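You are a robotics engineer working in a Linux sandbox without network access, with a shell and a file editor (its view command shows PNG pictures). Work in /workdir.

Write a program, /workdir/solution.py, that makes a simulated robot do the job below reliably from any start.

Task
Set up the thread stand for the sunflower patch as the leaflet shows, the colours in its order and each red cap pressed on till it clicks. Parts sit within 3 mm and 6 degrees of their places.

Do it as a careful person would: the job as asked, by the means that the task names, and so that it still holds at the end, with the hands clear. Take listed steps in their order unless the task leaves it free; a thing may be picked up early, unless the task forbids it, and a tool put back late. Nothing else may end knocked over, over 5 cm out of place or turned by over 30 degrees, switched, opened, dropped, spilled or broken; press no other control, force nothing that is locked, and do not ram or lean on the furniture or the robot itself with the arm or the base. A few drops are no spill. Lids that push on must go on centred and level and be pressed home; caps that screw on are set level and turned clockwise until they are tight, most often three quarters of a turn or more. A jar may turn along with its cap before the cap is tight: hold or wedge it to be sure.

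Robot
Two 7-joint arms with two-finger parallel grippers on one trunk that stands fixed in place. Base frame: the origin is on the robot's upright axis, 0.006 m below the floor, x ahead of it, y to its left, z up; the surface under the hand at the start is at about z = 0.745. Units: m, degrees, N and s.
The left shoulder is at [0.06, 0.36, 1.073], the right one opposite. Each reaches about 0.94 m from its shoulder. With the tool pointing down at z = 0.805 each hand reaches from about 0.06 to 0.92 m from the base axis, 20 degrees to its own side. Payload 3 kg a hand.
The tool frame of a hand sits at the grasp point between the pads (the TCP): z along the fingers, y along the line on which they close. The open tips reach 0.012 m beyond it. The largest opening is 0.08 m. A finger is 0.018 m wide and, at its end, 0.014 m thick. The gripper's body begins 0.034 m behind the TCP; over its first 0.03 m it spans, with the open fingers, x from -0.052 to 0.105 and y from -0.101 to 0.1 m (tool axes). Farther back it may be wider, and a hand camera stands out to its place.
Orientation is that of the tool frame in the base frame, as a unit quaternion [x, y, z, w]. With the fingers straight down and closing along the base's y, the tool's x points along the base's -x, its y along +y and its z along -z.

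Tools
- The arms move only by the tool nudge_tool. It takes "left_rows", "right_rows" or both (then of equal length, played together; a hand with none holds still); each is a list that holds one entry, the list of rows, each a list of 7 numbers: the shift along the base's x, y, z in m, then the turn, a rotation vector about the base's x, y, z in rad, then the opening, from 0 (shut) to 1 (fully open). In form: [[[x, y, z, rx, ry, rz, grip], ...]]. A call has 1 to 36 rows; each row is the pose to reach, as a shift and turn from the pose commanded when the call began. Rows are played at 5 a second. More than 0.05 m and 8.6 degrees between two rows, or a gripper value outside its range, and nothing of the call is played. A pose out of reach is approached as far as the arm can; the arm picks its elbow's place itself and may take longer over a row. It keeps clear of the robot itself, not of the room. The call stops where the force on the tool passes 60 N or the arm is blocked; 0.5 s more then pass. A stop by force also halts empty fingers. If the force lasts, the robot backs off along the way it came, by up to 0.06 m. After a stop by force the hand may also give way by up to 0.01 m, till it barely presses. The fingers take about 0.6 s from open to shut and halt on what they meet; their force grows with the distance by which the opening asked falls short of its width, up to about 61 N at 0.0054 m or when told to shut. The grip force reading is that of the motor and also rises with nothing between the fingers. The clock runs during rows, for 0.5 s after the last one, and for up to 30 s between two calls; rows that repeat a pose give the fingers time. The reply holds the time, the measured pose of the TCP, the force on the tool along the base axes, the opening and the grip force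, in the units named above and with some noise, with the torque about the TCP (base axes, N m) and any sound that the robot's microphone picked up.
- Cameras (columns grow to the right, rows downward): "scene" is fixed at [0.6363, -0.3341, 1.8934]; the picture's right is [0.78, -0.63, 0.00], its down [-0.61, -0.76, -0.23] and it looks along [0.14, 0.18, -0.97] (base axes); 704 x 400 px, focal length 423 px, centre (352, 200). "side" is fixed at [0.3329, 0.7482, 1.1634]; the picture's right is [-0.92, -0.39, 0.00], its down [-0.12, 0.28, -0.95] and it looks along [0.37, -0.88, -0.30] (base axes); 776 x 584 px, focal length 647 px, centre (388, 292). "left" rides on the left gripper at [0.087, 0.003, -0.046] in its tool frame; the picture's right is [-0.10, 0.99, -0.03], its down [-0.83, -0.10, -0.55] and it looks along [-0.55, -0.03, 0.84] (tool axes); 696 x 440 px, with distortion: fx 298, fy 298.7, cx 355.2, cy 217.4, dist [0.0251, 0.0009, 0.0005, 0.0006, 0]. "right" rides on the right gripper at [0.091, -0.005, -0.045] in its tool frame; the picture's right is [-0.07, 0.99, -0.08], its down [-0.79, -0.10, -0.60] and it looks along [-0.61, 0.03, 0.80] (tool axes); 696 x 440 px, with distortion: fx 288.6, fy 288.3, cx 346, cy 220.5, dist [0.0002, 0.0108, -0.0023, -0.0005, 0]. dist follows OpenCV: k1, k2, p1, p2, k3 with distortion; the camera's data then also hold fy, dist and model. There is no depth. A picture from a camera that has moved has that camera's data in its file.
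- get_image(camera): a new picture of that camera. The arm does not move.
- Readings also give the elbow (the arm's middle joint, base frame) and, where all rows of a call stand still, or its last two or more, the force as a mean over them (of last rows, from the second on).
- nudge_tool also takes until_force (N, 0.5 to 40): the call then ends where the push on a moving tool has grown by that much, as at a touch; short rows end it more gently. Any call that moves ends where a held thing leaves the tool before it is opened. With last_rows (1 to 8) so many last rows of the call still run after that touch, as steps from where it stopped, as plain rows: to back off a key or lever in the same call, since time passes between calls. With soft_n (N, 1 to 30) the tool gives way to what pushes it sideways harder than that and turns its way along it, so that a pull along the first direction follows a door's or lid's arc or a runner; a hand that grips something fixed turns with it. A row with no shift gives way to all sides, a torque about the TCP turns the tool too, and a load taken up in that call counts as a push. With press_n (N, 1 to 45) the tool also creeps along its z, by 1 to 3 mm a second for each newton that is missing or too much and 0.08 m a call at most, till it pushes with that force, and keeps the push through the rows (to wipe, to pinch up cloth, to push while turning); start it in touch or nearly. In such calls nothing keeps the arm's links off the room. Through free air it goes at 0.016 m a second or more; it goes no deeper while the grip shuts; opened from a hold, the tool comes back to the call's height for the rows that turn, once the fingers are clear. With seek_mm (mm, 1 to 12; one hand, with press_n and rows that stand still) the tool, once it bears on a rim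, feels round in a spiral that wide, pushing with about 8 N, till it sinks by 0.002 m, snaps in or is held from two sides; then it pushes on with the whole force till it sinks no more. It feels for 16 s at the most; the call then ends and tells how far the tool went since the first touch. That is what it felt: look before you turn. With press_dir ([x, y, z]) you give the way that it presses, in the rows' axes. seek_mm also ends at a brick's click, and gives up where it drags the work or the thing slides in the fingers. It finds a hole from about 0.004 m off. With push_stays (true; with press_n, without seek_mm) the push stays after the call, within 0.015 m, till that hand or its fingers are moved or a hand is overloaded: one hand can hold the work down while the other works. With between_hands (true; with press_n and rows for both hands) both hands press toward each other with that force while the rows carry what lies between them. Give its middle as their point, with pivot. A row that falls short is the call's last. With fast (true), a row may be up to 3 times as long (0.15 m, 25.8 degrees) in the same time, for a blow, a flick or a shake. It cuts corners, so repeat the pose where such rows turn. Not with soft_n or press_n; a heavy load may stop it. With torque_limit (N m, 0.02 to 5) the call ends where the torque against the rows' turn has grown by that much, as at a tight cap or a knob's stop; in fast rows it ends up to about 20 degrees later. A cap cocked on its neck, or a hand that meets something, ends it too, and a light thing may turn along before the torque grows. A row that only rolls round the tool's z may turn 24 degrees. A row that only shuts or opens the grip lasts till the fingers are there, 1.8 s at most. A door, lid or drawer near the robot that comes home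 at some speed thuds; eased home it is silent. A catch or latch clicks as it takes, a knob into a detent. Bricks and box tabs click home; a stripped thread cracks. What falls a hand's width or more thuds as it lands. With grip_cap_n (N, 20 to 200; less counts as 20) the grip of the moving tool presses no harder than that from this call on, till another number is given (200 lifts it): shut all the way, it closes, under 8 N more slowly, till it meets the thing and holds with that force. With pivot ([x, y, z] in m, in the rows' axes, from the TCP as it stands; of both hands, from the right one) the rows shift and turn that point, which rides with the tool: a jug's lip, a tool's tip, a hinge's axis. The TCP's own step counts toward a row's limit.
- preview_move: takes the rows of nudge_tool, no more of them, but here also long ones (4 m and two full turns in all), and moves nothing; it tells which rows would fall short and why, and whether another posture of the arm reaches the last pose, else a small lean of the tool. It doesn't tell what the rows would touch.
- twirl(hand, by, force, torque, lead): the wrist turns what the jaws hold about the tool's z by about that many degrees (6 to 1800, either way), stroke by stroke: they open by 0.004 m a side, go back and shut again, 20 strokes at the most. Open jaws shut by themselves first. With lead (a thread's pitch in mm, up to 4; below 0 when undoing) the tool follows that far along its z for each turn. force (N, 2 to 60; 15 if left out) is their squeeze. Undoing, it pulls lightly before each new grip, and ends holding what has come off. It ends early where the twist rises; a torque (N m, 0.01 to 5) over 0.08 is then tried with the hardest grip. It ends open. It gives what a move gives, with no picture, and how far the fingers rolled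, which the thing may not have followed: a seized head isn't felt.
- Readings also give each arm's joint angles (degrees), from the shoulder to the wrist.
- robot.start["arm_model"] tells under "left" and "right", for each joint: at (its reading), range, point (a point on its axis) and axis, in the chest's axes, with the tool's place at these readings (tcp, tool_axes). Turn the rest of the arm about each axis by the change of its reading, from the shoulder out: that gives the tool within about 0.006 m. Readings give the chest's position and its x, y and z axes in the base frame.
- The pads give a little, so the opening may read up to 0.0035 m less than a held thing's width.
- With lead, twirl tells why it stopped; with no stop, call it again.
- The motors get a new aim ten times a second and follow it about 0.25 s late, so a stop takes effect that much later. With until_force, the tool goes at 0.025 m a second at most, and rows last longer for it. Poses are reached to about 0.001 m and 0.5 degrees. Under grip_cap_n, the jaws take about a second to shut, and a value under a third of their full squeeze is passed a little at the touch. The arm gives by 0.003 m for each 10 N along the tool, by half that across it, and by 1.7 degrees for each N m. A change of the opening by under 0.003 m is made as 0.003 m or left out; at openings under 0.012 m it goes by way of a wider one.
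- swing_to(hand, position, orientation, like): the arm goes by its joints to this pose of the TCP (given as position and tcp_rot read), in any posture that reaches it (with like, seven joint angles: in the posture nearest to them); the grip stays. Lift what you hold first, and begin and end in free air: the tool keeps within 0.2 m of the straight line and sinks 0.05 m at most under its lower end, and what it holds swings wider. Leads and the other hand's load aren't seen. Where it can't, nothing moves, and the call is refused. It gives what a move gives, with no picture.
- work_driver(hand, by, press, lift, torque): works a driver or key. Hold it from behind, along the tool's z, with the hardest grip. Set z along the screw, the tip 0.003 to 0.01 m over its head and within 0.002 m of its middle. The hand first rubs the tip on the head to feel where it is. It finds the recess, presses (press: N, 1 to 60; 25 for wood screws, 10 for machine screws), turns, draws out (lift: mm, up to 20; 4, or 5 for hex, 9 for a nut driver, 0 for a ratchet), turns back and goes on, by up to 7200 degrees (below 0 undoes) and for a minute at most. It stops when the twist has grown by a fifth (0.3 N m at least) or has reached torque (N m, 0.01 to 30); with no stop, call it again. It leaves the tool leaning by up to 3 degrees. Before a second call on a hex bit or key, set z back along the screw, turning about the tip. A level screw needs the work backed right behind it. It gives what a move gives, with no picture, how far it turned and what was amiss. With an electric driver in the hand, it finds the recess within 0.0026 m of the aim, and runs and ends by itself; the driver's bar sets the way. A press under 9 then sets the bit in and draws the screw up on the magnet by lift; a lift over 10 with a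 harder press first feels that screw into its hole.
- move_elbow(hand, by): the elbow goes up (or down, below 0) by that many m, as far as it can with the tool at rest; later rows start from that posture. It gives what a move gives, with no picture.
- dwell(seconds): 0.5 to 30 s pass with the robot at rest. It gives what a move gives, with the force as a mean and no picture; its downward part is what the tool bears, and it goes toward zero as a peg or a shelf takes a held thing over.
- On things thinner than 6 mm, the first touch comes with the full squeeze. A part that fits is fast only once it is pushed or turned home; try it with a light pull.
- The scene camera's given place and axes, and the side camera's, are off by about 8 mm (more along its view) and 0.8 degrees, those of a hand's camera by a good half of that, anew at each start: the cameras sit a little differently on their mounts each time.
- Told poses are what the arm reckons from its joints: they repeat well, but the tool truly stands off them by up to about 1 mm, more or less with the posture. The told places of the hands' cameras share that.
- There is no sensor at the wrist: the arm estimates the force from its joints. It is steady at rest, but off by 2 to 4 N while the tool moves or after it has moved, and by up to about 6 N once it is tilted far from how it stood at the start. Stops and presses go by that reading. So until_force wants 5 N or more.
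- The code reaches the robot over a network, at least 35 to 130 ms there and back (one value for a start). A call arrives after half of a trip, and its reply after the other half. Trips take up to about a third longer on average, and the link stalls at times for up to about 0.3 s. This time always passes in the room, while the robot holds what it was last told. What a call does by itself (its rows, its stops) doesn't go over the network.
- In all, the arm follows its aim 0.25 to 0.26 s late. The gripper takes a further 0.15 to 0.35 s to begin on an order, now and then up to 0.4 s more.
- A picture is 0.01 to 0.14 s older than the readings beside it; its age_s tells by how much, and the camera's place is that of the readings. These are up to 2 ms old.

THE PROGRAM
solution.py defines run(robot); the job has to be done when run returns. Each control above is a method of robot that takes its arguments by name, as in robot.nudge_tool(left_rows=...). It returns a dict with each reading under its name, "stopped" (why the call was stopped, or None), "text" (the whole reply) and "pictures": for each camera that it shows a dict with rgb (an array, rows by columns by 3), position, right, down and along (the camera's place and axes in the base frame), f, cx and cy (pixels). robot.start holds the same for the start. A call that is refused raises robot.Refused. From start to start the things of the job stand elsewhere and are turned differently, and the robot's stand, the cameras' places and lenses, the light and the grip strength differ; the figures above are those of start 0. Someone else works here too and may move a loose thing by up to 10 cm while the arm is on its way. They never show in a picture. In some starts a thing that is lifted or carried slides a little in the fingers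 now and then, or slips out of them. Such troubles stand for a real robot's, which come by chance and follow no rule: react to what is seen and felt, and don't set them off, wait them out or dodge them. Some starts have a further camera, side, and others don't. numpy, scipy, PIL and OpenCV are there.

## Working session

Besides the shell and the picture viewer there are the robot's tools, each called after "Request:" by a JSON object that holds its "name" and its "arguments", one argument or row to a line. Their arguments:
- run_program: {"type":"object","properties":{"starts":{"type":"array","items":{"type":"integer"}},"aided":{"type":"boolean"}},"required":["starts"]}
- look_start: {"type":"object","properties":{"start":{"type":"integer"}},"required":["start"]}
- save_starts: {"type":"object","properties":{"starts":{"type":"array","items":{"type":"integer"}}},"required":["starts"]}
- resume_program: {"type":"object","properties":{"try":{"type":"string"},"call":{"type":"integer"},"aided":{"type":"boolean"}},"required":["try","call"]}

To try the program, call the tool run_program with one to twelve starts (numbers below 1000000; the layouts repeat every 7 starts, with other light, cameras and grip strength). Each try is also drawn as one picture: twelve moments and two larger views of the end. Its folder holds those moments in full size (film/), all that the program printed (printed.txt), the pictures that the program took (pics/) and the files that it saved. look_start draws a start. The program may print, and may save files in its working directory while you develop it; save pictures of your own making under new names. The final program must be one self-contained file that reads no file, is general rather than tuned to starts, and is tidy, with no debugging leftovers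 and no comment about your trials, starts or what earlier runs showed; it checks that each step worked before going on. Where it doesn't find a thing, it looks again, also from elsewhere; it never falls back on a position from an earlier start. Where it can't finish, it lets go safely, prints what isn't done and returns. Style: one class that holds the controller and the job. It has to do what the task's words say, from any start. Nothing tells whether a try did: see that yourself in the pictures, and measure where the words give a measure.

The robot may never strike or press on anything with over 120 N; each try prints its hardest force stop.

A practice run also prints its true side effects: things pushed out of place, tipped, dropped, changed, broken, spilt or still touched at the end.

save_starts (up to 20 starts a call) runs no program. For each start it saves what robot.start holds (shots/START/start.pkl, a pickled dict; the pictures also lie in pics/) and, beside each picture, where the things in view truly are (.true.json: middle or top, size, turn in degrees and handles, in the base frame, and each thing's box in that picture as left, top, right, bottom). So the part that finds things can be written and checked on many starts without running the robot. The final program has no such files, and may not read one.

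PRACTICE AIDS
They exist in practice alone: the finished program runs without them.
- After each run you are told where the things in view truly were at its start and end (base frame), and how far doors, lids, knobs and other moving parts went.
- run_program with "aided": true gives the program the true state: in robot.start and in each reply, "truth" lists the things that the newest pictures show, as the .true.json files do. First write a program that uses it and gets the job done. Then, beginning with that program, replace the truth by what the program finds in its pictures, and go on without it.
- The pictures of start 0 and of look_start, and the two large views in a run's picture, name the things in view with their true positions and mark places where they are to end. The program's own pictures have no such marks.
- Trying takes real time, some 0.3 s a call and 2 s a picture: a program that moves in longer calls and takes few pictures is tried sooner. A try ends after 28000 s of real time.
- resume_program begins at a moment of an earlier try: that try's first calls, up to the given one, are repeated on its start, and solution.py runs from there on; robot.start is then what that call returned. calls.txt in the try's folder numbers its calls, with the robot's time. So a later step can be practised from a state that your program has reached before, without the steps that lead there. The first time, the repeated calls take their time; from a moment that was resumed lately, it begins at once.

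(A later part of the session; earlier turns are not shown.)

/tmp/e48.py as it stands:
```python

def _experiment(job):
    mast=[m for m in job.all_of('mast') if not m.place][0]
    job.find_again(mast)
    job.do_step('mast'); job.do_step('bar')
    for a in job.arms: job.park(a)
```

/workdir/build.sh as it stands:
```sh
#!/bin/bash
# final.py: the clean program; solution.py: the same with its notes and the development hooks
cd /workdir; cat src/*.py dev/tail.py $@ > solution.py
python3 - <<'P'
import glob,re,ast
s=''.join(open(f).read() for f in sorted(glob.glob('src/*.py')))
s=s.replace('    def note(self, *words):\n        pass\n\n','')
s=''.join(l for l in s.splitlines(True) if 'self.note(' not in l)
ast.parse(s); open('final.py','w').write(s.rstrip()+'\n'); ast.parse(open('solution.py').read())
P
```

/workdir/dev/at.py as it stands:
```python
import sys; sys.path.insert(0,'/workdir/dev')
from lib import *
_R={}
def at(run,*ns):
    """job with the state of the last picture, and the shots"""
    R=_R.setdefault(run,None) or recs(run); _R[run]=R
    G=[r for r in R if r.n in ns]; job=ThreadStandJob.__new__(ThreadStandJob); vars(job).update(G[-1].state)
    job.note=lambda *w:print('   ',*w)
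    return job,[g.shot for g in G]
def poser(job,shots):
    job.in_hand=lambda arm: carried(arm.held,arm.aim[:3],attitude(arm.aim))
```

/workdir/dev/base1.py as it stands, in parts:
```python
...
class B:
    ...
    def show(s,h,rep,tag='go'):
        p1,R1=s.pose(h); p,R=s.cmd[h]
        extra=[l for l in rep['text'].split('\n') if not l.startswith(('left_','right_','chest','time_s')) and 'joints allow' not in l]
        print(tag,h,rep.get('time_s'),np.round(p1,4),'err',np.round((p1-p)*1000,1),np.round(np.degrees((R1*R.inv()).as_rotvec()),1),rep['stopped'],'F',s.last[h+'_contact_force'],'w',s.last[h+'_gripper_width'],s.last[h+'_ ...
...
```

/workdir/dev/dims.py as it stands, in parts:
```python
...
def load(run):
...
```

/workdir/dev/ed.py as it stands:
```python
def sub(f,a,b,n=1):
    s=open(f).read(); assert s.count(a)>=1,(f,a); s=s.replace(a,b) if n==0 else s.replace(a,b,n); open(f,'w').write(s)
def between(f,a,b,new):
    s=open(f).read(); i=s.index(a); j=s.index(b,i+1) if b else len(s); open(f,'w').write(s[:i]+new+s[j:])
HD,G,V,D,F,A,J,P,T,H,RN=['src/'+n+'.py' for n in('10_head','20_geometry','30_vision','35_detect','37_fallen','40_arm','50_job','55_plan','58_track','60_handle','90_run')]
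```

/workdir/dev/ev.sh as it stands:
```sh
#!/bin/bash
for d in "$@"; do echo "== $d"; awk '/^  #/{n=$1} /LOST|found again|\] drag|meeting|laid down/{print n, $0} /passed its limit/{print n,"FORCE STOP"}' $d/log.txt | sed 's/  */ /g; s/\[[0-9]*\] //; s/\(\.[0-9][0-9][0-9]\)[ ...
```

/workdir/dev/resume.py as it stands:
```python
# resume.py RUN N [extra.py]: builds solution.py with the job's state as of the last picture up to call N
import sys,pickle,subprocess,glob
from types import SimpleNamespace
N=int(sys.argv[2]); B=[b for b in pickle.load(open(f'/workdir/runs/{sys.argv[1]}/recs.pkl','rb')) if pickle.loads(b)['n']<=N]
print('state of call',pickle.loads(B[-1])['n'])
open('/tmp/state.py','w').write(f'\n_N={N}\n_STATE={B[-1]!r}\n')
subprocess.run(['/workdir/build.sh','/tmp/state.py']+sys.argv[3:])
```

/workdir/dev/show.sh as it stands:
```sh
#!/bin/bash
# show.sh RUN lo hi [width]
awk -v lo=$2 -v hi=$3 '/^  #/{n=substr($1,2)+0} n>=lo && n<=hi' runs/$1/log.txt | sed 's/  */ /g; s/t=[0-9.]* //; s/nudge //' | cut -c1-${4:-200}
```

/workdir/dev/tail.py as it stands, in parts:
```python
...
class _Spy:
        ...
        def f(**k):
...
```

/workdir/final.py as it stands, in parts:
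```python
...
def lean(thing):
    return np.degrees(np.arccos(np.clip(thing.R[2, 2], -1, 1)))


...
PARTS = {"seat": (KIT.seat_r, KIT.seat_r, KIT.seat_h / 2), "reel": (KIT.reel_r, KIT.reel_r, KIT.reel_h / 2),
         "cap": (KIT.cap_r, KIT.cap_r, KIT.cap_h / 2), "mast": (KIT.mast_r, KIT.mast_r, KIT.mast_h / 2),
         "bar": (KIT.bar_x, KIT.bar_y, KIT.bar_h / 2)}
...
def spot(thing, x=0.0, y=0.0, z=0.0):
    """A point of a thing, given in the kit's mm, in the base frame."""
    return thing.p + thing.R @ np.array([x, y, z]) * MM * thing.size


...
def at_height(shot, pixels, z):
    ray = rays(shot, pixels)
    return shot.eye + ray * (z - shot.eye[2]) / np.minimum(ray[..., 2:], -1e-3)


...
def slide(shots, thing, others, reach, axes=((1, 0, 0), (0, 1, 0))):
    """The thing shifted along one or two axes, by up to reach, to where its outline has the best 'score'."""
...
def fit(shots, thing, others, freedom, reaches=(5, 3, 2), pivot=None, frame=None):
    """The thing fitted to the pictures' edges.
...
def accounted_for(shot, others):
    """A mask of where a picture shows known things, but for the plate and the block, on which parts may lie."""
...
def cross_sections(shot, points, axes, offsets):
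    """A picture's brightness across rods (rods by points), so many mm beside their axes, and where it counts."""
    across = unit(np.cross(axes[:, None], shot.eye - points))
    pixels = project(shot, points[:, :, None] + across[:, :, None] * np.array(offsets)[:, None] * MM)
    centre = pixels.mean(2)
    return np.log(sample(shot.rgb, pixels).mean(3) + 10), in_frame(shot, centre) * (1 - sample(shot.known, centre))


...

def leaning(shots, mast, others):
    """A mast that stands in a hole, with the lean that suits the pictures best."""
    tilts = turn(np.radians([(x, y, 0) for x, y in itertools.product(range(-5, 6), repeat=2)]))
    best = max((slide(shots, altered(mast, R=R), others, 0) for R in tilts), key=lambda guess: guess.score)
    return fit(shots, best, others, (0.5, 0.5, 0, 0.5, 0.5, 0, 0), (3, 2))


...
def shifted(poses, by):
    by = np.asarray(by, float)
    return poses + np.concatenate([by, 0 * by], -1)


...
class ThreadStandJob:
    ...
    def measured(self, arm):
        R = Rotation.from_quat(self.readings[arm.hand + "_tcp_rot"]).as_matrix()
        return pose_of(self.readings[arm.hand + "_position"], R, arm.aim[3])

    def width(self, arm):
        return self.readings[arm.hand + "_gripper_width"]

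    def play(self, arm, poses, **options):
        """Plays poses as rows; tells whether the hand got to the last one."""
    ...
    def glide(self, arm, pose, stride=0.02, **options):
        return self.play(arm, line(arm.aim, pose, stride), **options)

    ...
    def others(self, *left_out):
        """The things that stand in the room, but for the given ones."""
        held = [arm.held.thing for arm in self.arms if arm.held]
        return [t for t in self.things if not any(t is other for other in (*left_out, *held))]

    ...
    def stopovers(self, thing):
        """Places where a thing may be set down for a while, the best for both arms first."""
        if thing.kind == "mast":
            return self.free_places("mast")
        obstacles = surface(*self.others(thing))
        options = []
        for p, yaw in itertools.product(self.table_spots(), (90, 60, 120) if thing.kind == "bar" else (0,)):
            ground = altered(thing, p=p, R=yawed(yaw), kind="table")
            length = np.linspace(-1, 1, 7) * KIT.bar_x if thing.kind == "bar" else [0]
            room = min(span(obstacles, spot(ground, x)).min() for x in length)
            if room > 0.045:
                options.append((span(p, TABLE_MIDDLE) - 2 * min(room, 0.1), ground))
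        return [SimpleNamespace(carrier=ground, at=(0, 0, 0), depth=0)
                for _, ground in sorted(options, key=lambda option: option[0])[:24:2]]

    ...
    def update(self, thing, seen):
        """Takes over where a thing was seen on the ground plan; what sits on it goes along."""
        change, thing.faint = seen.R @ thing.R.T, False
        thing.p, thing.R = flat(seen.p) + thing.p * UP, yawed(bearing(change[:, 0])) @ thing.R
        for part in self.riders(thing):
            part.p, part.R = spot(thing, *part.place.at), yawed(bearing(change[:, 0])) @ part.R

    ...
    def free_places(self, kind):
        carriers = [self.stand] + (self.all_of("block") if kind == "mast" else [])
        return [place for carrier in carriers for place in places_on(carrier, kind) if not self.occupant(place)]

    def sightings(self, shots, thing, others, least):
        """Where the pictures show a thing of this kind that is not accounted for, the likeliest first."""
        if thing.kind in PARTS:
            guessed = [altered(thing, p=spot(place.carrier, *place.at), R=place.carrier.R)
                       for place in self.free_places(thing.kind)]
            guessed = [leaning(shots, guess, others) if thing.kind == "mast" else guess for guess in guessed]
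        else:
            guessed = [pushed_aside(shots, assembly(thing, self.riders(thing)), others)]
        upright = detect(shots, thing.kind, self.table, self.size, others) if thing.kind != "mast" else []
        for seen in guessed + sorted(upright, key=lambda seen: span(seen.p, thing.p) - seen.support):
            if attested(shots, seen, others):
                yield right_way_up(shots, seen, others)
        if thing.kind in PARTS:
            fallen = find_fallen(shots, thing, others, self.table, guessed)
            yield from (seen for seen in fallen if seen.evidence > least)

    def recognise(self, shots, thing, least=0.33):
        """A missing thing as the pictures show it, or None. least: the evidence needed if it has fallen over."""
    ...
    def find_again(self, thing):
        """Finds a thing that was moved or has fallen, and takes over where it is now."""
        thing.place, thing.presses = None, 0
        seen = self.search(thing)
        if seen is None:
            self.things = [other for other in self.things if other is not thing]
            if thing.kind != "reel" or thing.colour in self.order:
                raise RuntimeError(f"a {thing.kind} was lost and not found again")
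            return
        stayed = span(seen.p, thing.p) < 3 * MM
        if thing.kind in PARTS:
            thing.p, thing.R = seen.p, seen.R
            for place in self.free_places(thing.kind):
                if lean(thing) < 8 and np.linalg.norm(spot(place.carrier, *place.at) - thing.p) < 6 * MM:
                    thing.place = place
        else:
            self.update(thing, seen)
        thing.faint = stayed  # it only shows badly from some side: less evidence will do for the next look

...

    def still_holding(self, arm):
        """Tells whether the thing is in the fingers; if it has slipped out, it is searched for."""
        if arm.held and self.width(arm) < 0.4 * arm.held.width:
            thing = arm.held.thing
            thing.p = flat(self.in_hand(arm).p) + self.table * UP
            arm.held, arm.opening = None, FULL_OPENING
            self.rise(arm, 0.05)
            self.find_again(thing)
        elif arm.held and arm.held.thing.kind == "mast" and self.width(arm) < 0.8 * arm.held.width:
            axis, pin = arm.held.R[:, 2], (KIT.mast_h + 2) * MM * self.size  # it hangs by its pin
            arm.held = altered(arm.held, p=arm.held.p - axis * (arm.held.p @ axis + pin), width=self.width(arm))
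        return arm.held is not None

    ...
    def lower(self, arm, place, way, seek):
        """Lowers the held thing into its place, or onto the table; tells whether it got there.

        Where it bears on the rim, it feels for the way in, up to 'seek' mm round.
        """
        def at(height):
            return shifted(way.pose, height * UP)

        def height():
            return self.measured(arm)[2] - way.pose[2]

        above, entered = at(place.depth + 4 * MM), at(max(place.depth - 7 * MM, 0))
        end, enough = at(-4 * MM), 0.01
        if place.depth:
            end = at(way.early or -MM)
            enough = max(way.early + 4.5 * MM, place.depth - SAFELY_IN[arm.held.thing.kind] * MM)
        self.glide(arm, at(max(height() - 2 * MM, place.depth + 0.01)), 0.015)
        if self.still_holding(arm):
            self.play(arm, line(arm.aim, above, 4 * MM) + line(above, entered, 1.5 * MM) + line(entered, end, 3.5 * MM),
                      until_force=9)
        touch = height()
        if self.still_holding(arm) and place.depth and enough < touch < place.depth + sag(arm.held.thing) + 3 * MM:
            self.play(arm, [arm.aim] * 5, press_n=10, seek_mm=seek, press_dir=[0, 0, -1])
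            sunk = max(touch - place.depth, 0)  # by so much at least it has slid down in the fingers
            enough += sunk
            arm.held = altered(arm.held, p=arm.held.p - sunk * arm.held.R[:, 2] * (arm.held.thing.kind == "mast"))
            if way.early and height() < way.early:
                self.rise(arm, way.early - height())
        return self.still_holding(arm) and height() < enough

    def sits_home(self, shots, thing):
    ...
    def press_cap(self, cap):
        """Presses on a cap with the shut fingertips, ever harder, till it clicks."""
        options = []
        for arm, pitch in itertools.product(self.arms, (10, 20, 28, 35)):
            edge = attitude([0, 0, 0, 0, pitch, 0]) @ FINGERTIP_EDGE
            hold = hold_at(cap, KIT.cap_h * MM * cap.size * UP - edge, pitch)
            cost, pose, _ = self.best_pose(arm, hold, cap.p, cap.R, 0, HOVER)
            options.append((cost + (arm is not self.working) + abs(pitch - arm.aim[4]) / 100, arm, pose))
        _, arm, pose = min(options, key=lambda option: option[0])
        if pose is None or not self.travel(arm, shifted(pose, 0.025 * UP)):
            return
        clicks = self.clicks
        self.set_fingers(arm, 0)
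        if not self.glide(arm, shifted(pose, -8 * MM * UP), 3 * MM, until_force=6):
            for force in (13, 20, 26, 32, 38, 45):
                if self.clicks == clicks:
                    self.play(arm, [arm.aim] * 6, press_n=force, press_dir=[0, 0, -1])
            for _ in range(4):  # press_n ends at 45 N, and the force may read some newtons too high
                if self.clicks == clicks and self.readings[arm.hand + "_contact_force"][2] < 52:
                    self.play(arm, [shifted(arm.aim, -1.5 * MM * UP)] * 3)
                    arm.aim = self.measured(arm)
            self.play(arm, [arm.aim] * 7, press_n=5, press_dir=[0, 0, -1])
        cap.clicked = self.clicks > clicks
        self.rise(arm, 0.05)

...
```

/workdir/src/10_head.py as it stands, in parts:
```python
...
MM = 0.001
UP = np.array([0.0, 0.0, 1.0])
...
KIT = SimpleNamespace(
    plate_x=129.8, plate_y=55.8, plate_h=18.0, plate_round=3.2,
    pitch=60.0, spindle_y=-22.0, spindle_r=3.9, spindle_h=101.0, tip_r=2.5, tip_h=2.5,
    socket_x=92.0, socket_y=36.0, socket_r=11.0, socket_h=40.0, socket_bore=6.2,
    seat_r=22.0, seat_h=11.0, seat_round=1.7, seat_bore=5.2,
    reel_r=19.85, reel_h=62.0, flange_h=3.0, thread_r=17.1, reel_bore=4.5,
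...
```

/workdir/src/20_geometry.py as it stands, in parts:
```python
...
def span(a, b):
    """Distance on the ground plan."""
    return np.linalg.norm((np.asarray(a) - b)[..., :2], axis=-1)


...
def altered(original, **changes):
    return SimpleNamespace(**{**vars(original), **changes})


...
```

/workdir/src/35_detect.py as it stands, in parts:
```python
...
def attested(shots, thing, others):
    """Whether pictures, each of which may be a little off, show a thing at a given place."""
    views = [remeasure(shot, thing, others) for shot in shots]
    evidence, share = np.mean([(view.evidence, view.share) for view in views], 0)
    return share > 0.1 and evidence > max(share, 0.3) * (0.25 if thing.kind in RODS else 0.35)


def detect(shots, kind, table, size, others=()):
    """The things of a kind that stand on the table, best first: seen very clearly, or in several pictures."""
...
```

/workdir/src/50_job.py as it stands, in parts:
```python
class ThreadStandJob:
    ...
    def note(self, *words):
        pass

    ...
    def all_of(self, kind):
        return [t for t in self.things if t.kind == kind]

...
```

```bash
cd /workdir && python3 - <<'E'
import sys; sys.path.insert(0,'dev')
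from ed import *
sub(F,'def leaning(','''def standing_masts(shots, mast, others, table):
    """Masts that stand free on the table. These mirror it and don't gleam: it is their two sides that show."""
    ticks = np.arange(-0.2, 0.2, 2.5 * MM)
    centre = np.mean([at_height(shot, shot.centre, table) for shot in shots], 0)
    feet = centre + list(itertools.product(ticks, ticks, [0]))
    points = feet[:, None] + np.outer(np.linspace(10, KIT.mast_h - 25, 9) * MM, UP)
    votes = 0
    for shot in (altered(shot, known=accounted_for(shot, others)) for shot in shots):
        shade, counts = cross_sections(shot, points, UP[None], (-7.5, 7.5, -4, 4))
        step = abs(shade[..., :2] - shade[..., 2:]).min(2)
        votes += (counts * step / (step + 0.05)).mean(1)
    for _ in range(4):
        guess = altered(mast, p=feet[votes.argmax()], R=np.eye(3))
        votes[span(feet, guess.p) < 0.015] = 0
        seen = fit(shots, slide(shots, guess, others, 3 * MM), others, (2, 2, 0, 0, 0, 0, 0), (3, 2))
        if seen.evidence > 0.2:
            yield seen


def leaning(''')
sub(T,'''        upright = detect(shots, thing.kind, self.table, self.size, others) if thing.kind != "mast" else []
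''','''        if thing.kind == "mast":
            upright = standing_masts(shots, thing, others, self.table)
        else:
            upright = detect(shots, thing.kind, self.table, self.size, others)
''')
E
cat > /tmp/up.py <<'E'
import sys; sys.path.insert(0,'dev')
from at import *
for ns in ((327,329,331),(333,335,337)):
    job,shots=at('030_start62',*ns)
    m=[t for t in job.all_of('mast') if not t.place][0]; f=job.recognise(shots,m); print(f.p)
S=pickle.load(open('dev/masts.pkl','rb')); out=[]
for k,c in S.items():
    c.mast.faint=False
    for s in c.shots: s.rgb=s.rgb.astype(np.float32)
    out+=[(round(float(f.evidence),2),f.p.round(3),bool(attested(c.shots,f,c.others)),k) for f in standing_masts(c.shots,c.mast,c.others,c.table)]
print(out)
E
OMP_NUM_THREADS=1 python3 /tmp/up.py && python3 dev/resume.py 030_start62 327 /tmp/e48.py
```

```text
    candidate [ 0.7969 -0.1864  0.748 ] 0.0 0.45231872424227276
[ 0.7969 -0.1864  0.748 ]
    candidate [ 0.7965 -0.187   0.748 ] 0.0 0.40202079548458874
[ 0.7965 -0.187   0.748 ]
[]
state of call 327
```

Request:
{"name": "resume_program", "arguments": {
  "try": "030_start62",
  "call": 327
}}

```text
start 62: the program ran to its end; ended at 1079 s after 76 calls; force stops 0; side effects: none; picture: runs/031_start62/film.png
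truly, at the start (base frame, m): thread stand base middle [0.757, -0.036, 0.797], turned -105.0 degrees; reel seat middle [0.578, -0.272, 0.754], turned -94.0 degrees; yellow embroidery reel middle [0.937, 0.215, 0.778], turned -133.0 degrees; reel seat middle [0.569, -0.397, 0.754], turned -87.0 degrees; blue embroidery reel middle [0.849, 0.136, 0.778], turned -90.0 degrees; reel seat middle [0.688, -0.28, 0.754], turned -98.0 degrees; brown embroidery reel middle [0.617, 0.24, 0.778], turned -93.0 degrees; reel seat middle [0.636, -0.403, 0.754], turned -86.0 degrees; green embroidery reel middle [0.76, 0.216, 0.778], turned -117.0 degrees; guide mast middle [0.857, -0.256, 0.831], turned -146.0 degrees; guide mast middle [0.862, -0.313, 0.831], turned -177.0 degrees; thread guide bar middle [0.588, -0.081, 0.755], turned -99.0 degrees; reel cap middle [0.682, -0.21, 0.755], turned -121.0 degrees; reel cap middle [0.736, -0.215, 0.755], turned -143.0 degrees; reel cap middle [0.751, -0.36, 0.755], turned -130.0 degrees; reel cap middle [0.861, -0.38, 0.755], turned -93.0 degrees
truly, at the end (base frame, m): thread stand base middle [0.757, -0.036, 0.797], turned -105.0 degrees; reel seat middle [0.759, 0.053, 0.771], turned -80.0 degrees; yellow embroidery reel middle [0.759, 0.053, 0.806], turned -164.0 degrees; reel seat middle [0.729, -0.058, 0.771], turned -52.0 degrees; blue embroidery reel middle [0.744, -0.002, 0.806], turned -62.0 degrees; reel seat middle [0.745, -0.002, 0.771], turned -59.0 degrees; brown embroidery reel middle [0.729, -0.058, 0.806], turned 26.0 degrees; reel seat middle [0.714, -0.113, 0.771], turned -24.0 degrees; green embroidery reel middle [0.714, -0.112, 0.806], turned -97.0 degrees; guide mast middle [0.813, 0.04, 0.84], turned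 -118.0 degrees; guide mast middle [0.767, -0.129, 0.84], turned -161.0 degrees; thread guide bar middle [0.789, -0.045, 0.905], turned 75.0 degrees; reel cap middle [0.759, 0.052, 0.843], turned -121.0 degrees; reel cap middle [0.744, -0.002, 0.842], turned -58.0 degrees; reel cap middle [0.729, -0.058, 0.842], turned -129.0 degrees; reel cap middle [0.714, -0.113, 0.842], turned -24.0 degrees
```

```bash
cd /workdir && dev/ev.sh runs/031_start62; dev/show.sh 030_start60 186 214 200 | grep -v "look" | cut -c1-190 | sed 's/ q\[[^]]*\]//'
```

```text
== runs/031_start62
#335 found mast [ 0.796 -0.186 0.748 ] 0.000|#363 LOST bar|#371 found bar [ 0.561 -0.078 0.756] 90.000|#377 meeting 3.040|

 #186 r n=2 d=[0. 0. 0.] {'grip_cap_n': 40} -> [0.8026, -0.407, 0.7647] F[0.2, -0.2, 0.6] w0.0263/36.8 
[45] gripped cap 26.3000 26.4997 [-0.3859 -0.0689 -0.2777]
 #187 r n=4 d=[ 0. 0. 20.] -> [0.8025, -0.4072, 0.7854] F[0.1, 0.6, -0.1] w0.0263/37.7 
 #188 r n=24 d=[-51.3 342. 102.6] -> [0.751, -0.0644, 0.888] F[-1.2, -0.7, -0.5] w0.0263/36.6 
[46] measure stand [-0.0066 0.2655 -0.0019] 0.8047 0.9487
[46] own cap [0.1987 0.0707 0.2383] 0.9737
 #190 r n=1 d=[ 0.6 -0. -1.7] -> [0.7521, -0.0649, 0.8859] F[0.6, 0.0, 0.2] w0.0263/37.1 
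 #191 r n=16 d=[ -0. -0. -34.7] {'until_force': 9} -> [0.7521, -0.0647, 0.8608] F[0.6, 0.5, -0.1] w0.0263/37.4 stopped in row 12 (right hand): the force on t
[46] down 8.5409 of 9.6714 early 0.0000 [0.2271 0.2999]
 #192 r n=5 d=[0. 0. 0.] {'press_n': 10, 'seek_mm': 4, 'press_dir': [0, 0, -1]} -> [0.7484, -0.0752, 0.8542] F[2.9, 2.8, 8.6] w0.0263/37.3 ['the right tool we
[46] sought 1.9409 [ -3.4729 -10.2001]
 #193 r n=2 d=[0. 0. 0.] -> [0.7483, -0.0751, 0.8542] F[-0.2, 0.6, -0.5] w0.0322/0.1 
 #194 r n=5 d=[ 0. 0. 50.] -> [0.746, -0.0775, 0.8993] F[-0.1, 0.9, -0.6] w0.0322/0.0 
[46] placed cap [ 0.0326 -0.2441 0.048 ] 0.0114 0.0465 0.9839
 #196 r n=6 d=[-79.8 3.5 56.5] -> [0.6663, -0.0738, 0.9554] F[1.6, 0.8, -1.1] w0.0322/0.1 
 #198 r n=23 d=[ 53. -29.1 11.9] -> [0.7199, -0.1027, 0.967] F[-0.4, 2.3, -1.6] w0.0322/0.1 
 #200 r n=16 d=[ 0.3 76.3 0.1] -> [0.7201, -0.0258, 0.9672] F[0.2, 1.1, -0.9] w0.0322/0.1 
[49] candidate [ 0.7482 -0.0751 0.8375] 0.0000 0.6661
[49] found again cap [ 0.7517 -0.065 0.8362] [ 0.7482 -0.0751 0.8375] 0.0000
[50] plan cap 30.0000 right 0 [ 0.7482 -0.0751 0.8543 -1.3585 28. -0. ] 
 #202 r n=34 d=[ 28.2 -48.8 -52.9] -> [0.748, -0.0752, 0.9146] F[-1.2, 0.9, -0.5] w0.0363/0.1 
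[50] measure stand [-2.9061 -4.6734 0.1425] 0.2274 0.9367
[50] measure cap [0.2675 0.1235 0.4538] 1.0000 0.8710
 #204 r n=5 d=[-62.2 31.2 41.4] -> [0.6859, -0.0435, 0.9559] F[-0.5, 0.4, -0.5] w0.0363/0.0 
 #206 r n=23 d=[ 53.2 -29. 11.5] -> [0.7386, -0.0729, 0.9676] F[-1.1, 2.2, -1.3] w0.0363/0.1 
 #208 r n=16 d=[ 0.7 76.4 -0.1] -> [0.74, 0.0038, 0.967] F[-0.1, -0.2, -0.7] w0.0363/0.1 
[54] candidate [ 0.7683 -0.0449 0.7482] 0.0000 0.5095
[54] found again stand [ 0.7714 -0.0349 0.7482] [ 0.7683 -0.0449 0.7482] 0.0000
[55] plan cap 30.0000 right 0 [ 0.7485 -0.075 0.8543 -11.3585 28. -0. ] 
 #210 r n=33 d=[ 8.7 -78.6 -52.9] -> [0.748, -0.0748, 0.9142] F[0.5, 0.6, -0.6] w0.0363/0.1 
[56] measure cap [-0.0317 -0.1966 0.4707] 1.0000 1.0000
 #212 r n=13 d=[ 0. -0.2 -60. ] {'until_force': 9} -> [0.7486, -0.0754, 0.8546] F[-0.2, 1.3, -0.8] w0.0363/0.0 
 #213 r n=2 d=[0. 0. 0.] {'grip_cap_n': 40} -> [0.7485, -0.0753, 0.8543] F[-0.3, 1.4, -0.9] w0.0259/36.8 
[56] gripped cap 25.9000 26.4997 [ 0.0558 -0.1241 -0.0075]
 #214 r n=4 d=[ 0. 0. 20.] -> [0.7483, -0.0749, 0.8742] F[-1.3, 0.5, -1.1] w0.0259/37.0 
```

```bash
cd /workdir && grep "#192 " runs/030_start60/log.txt | cut -c200-600; for r in runs/015_* runs/021_* runs/02[568]_* runs/030_*; do awk -v r=$r '/gripped/{k=$3} / down /{d=$3" of "$5} /sought/{if(k=="cap") print r,k,d,$0}' $r/log.txt; done | cut -c1-130
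```

```text
tool went since the first touch: [-0.0035, -0.0103, -0.0001]']
runs/015_start38 cap 9.4542 of 9.9307 [37] sought 2.8542 [-1.5057  0.2135]
runs/021_start42 cap 8.0927 of 9.5486 [42] sought 1.9927 [-0.4495 -0.4782]
runs/021_start47 cap 10.0429 of 9.3724 [52] sought 2.8429 [ 1.3448 -2.0665]
runs/025_start42 cap 9.8550 of 9.5496 [127] sought 2.2550 [-0.0268 -1.7094]
runs/025_start42 cap 8.0465 of 9.5496 [129] sought 2.1465 [-0.5173 -0.3501]
runs/025_start42 cap 7.8990 of 9.5496 [130] sought 1.9990 [ 0.0403 -0.6046]
runs/026_start30 cap 10.5309 of 9.8778 [236] sought 3.0309 [ 0.3119 -1.8976]
runs/026_start31 cap 7.7223 of 9.9504 [47] sought 2.0223 [-1.7214 -1.1481]
runs/030_start58 cap 8.7572 of 9.8490 [35] sought 1.6572 [-0.6774 -0.1448]
runs/030_start60 cap 8.5409 of 9.6714 [46] sought 1.9409 [ -3.4729 -10.2001]
```

```bash
cd /workdir && grep "#192 " runs/030_start60/log.txt | cut -c1-600; grep -h "seek_mm" runs/030_*/log.txt | sed 's/.* q\[[^]]*\]//' | cut -c1-200;  for r in runs/015_* runs/021_* runs/02[568]_* runs/030_*; do awk '/gripped/{k=$3} / down /{if(k=="cap") printf "%d\n", $5-$3+0.5}' $r/log.txt; done | sort -n | uniq -c | tr '\n' ';'
```

```text
  #192 nudge r t=464.7 n=5 d=[0. 0. 0.] {'press_n': 10, 'seek_mm': 4, 'press_dir': [0, 0, -1]} -> [0.7484, -0.0752, 0.8542] F[2.9, 2.8, 8.6] w0.0263/37.3 q[9, 43, 12, 96, -51, 20, -120]  ['the right tool went since the first touch: [-0.0035, -0.0103, -0.0001]']
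 stopped in row 5 (right hand): it sank and bears again, or is held from two sides; the commanded pose is now the measured one ['the right tool went since the first touch: [0.0017, 0.0012, -0.0218]', 
 stopped in row 5 (right hand): it sank and bears again, or is held from two sides; the commanded pose is now the measured one ['the right tool went since the first touch: [-0.0008, -0.0002, -0.0069]'
  ['the right tool went since the first touch: [-0.0035, -0.0103, -0.0001]']
 stopped in row 5 (left hand): it sank and bears again, or is held from two sides; the commanded pose is now the measured one ['the left tool went since the first touch: [-0.0001, -0.0004, -0.0685]', 
  ['the right tool went since the first touch: [0.0021, -0.0021, -0.001]']
      4 0;      3 1;      3 2;      3 6;     60 7;    106 8;     23 9;
```

```bash
cd /workdir && grep -l "0.0021, -0.0021, -0.001" runs/030_*/log.txt; grep -h -B6 -A8 "0.0021, -0.0021, -0.001" runs/030_*/log.txt | grep "^\[" | cut -c1-140; python3 - <<'E'
import sys; sys.path.insert(0,'dev')
from ed import *
between(H,'''            self.play(arm, [arm.aim] * 5, press_n=10, seek_mm=seek''','''            arm.held = altered(arm.held, p=arm.held.p - sunk''',
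'''            sunk = max(touch - place.depth, 0)  # by so much at least it has slid down in the fingers
            enough += sunk
            for feeling in ({}, {"seek_mm": seek}):
                if height() > enough and self.width(arm) > 0.4 * arm.held.width:
                    self.play(arm, [arm.aim] * 5, press_n=10, press_dir=[0, 0, -1], **feeling)
                    self.note("sought", feeling, height() / MM, (self.measured(arm) - way.pose)[:2] / MM)
''')
sub(H,"Where it bears on the rim, it feels for the way in, up to 'seek' mm round.","Where it sticks, it pushes; if it still bears on the rim, it feels for the way in, up to 'seek' mm round.")
sub(T,'''            thing.p, thing.R = seen.p, seen.R
            for place in self.free_places(thing.kind):
                if lean(thing) < 8 and np.linalg.norm(spot(place.carrier, *place.at) - thing.p) < 6 * MM:
                    thing.place = place
        else:
            self.update(thing, seen)
''','''            thing.p, thing.R = seen.p, seen.R
        else:
            self.update(thing, seen)
        self.claim_places()
''')
sub(T,'''    def sightings(''','''    def claim_places(self):
        """Gives each part that was taken for loose the free place that it sits in, if any."""
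        for part in self.others():
            for place in self.free_places(part.kind) if part.kind in PARTS and not part.place else []:
                if lean(part) < 8 and np.linalg.norm(spot(place.carrier, *place.at) - part.p) < 6 * MM:
                    part.place = place

    def sightings(''')
E
./build.sh; awk 'length>120' final.py; sed -n '/def lower/,/def sits_home/p' final.py
```

```text
runs/030_start62/log.txt
[140] hold mast [-0.571  -0.2094  0.0146] [-0.0436 -0.6263 -0.0249] 0.2237 0.2237 0.6399
[140] down 19.4037 of 20.9590 early 0.0000 [0.1965 0.2171]
[140] sought -1.8963 [ 2.0965 -1.9829]
[141] placed mast [0.2603 0.1494 3.6256] 0.4186 0.8403 0.7216
[141] plan mast 92.0000 right 0 [  0.8615  -0.313    0.8775 -19.8829  28.      -0.    ] 
    def lower(self, arm, place, way, seek):
        """Lowers the held thing into its place, or onto the table; tells whether it got there.

        Where it sticks, it pushes; if it still bears on the rim, it feels for the way in, up to 'seek' mm round.
        """
        def at(height):
            return shifted(way.pose, height * UP)

        def height():
            return self.measured(arm)[2] - way.pose[2]

        above, entered = at(place.depth + 4 * MM), at(max(place.depth - 7 * MM, 0))
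        end, enough = at(-4 * MM), 0.01
        if place.depth:
            end = at(way.early or -MM)
            enough = max(way.early + 4.5 * MM, place.depth - SAFELY_IN[arm.held.thing.kind] * MM)
        self.glide(arm, at(max(height() - 2 * MM, place.depth + 0.01)), 0.015)
        if self.still_holding(arm):
            self.play(arm, line(arm.aim, above, 4 * MM) + line(above, entered, 1.5 * MM) + line(entered, end, 3.5 * MM),
                      until_force=9)
        touch = height()
        if self.still_holding(arm) and place.depth and enough < touch < place.depth + sag(arm.held.thing) + 3 * MM:
            sunk = max(touch - place.depth, 0)  # by so much at least it has slid down in the fingers
            enough += sunk
            for feeling in ({}, {"seek_mm": seek}):
                if height() > enough and self.width(arm) > 0.4 * arm.held.width:
                    self.play(arm, [arm.aim] * 5, press_n=10, press_dir=[0, 0, -1], **feeling)
            arm.held = altered(arm.held, p=arm.held.p - sunk * arm.held.R[:, 2] * (arm.held.thing.kind == "mast"))
            if way.early and height() < way.early:
                self.rise(arm, way.early - height())
        return self.still_holding(arm) and height() < enough

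    def sits_home(self, shots, thing):
```

```bash
cd /workdir && python3 - <<'E'
import sys; sys.path.insert(0,'dev')
from ed import *
between(H,'''            sunk = max(touch - place.depth, 0)''','''            arm.held = altered(arm.held, p=arm.held.p - sunk''',
'''            self.press_down(arm, 10, 5)
            self.note("pushed", height() / MM)
            if height() > touch - 3 * MM:
                self.press_down(arm, 10, 5, seek_mm=seek)
            elif height() > enough:
                self.glide(arm, shifted(arm.aim, (end - arm.aim)[:3] * UP), 3.5 * MM, until_force=9)
            self.note("sought", height() / MM, (self.measured(arm) - way.pose)[:2] / MM)
            sunk = max(touch - place.depth, 0)  # by so much at least it has slid down in the fingers
            enough += sunk
''')
sub(H,"self.play(arm, [arm.aim] * 6, press_n=force, press_dir=[0, 0, -1])","self.press_down(arm, force, 6)")
sub(H,"self.play(arm, [arm.aim] * 7, press_n=5, press_dir=[0, 0, -1])","self.press_down(arm, 5, 7)")
sub(H,'''    def still_holding''','''    def press_down(self, arm, force, rows, **options):
        self.play(arm, [arm.aim] * rows, press_n=force, press_dir=[0, 0, -1], **options)

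    def still_holding''')
E
./build.sh; awk 'length>120' final.py; rm -rf runs/015_* runs/022_* runs/024_* runs/027_*; df -h . | tail -1
```

```text
/dev/vda        252G  4.5G   77G   6% /
```

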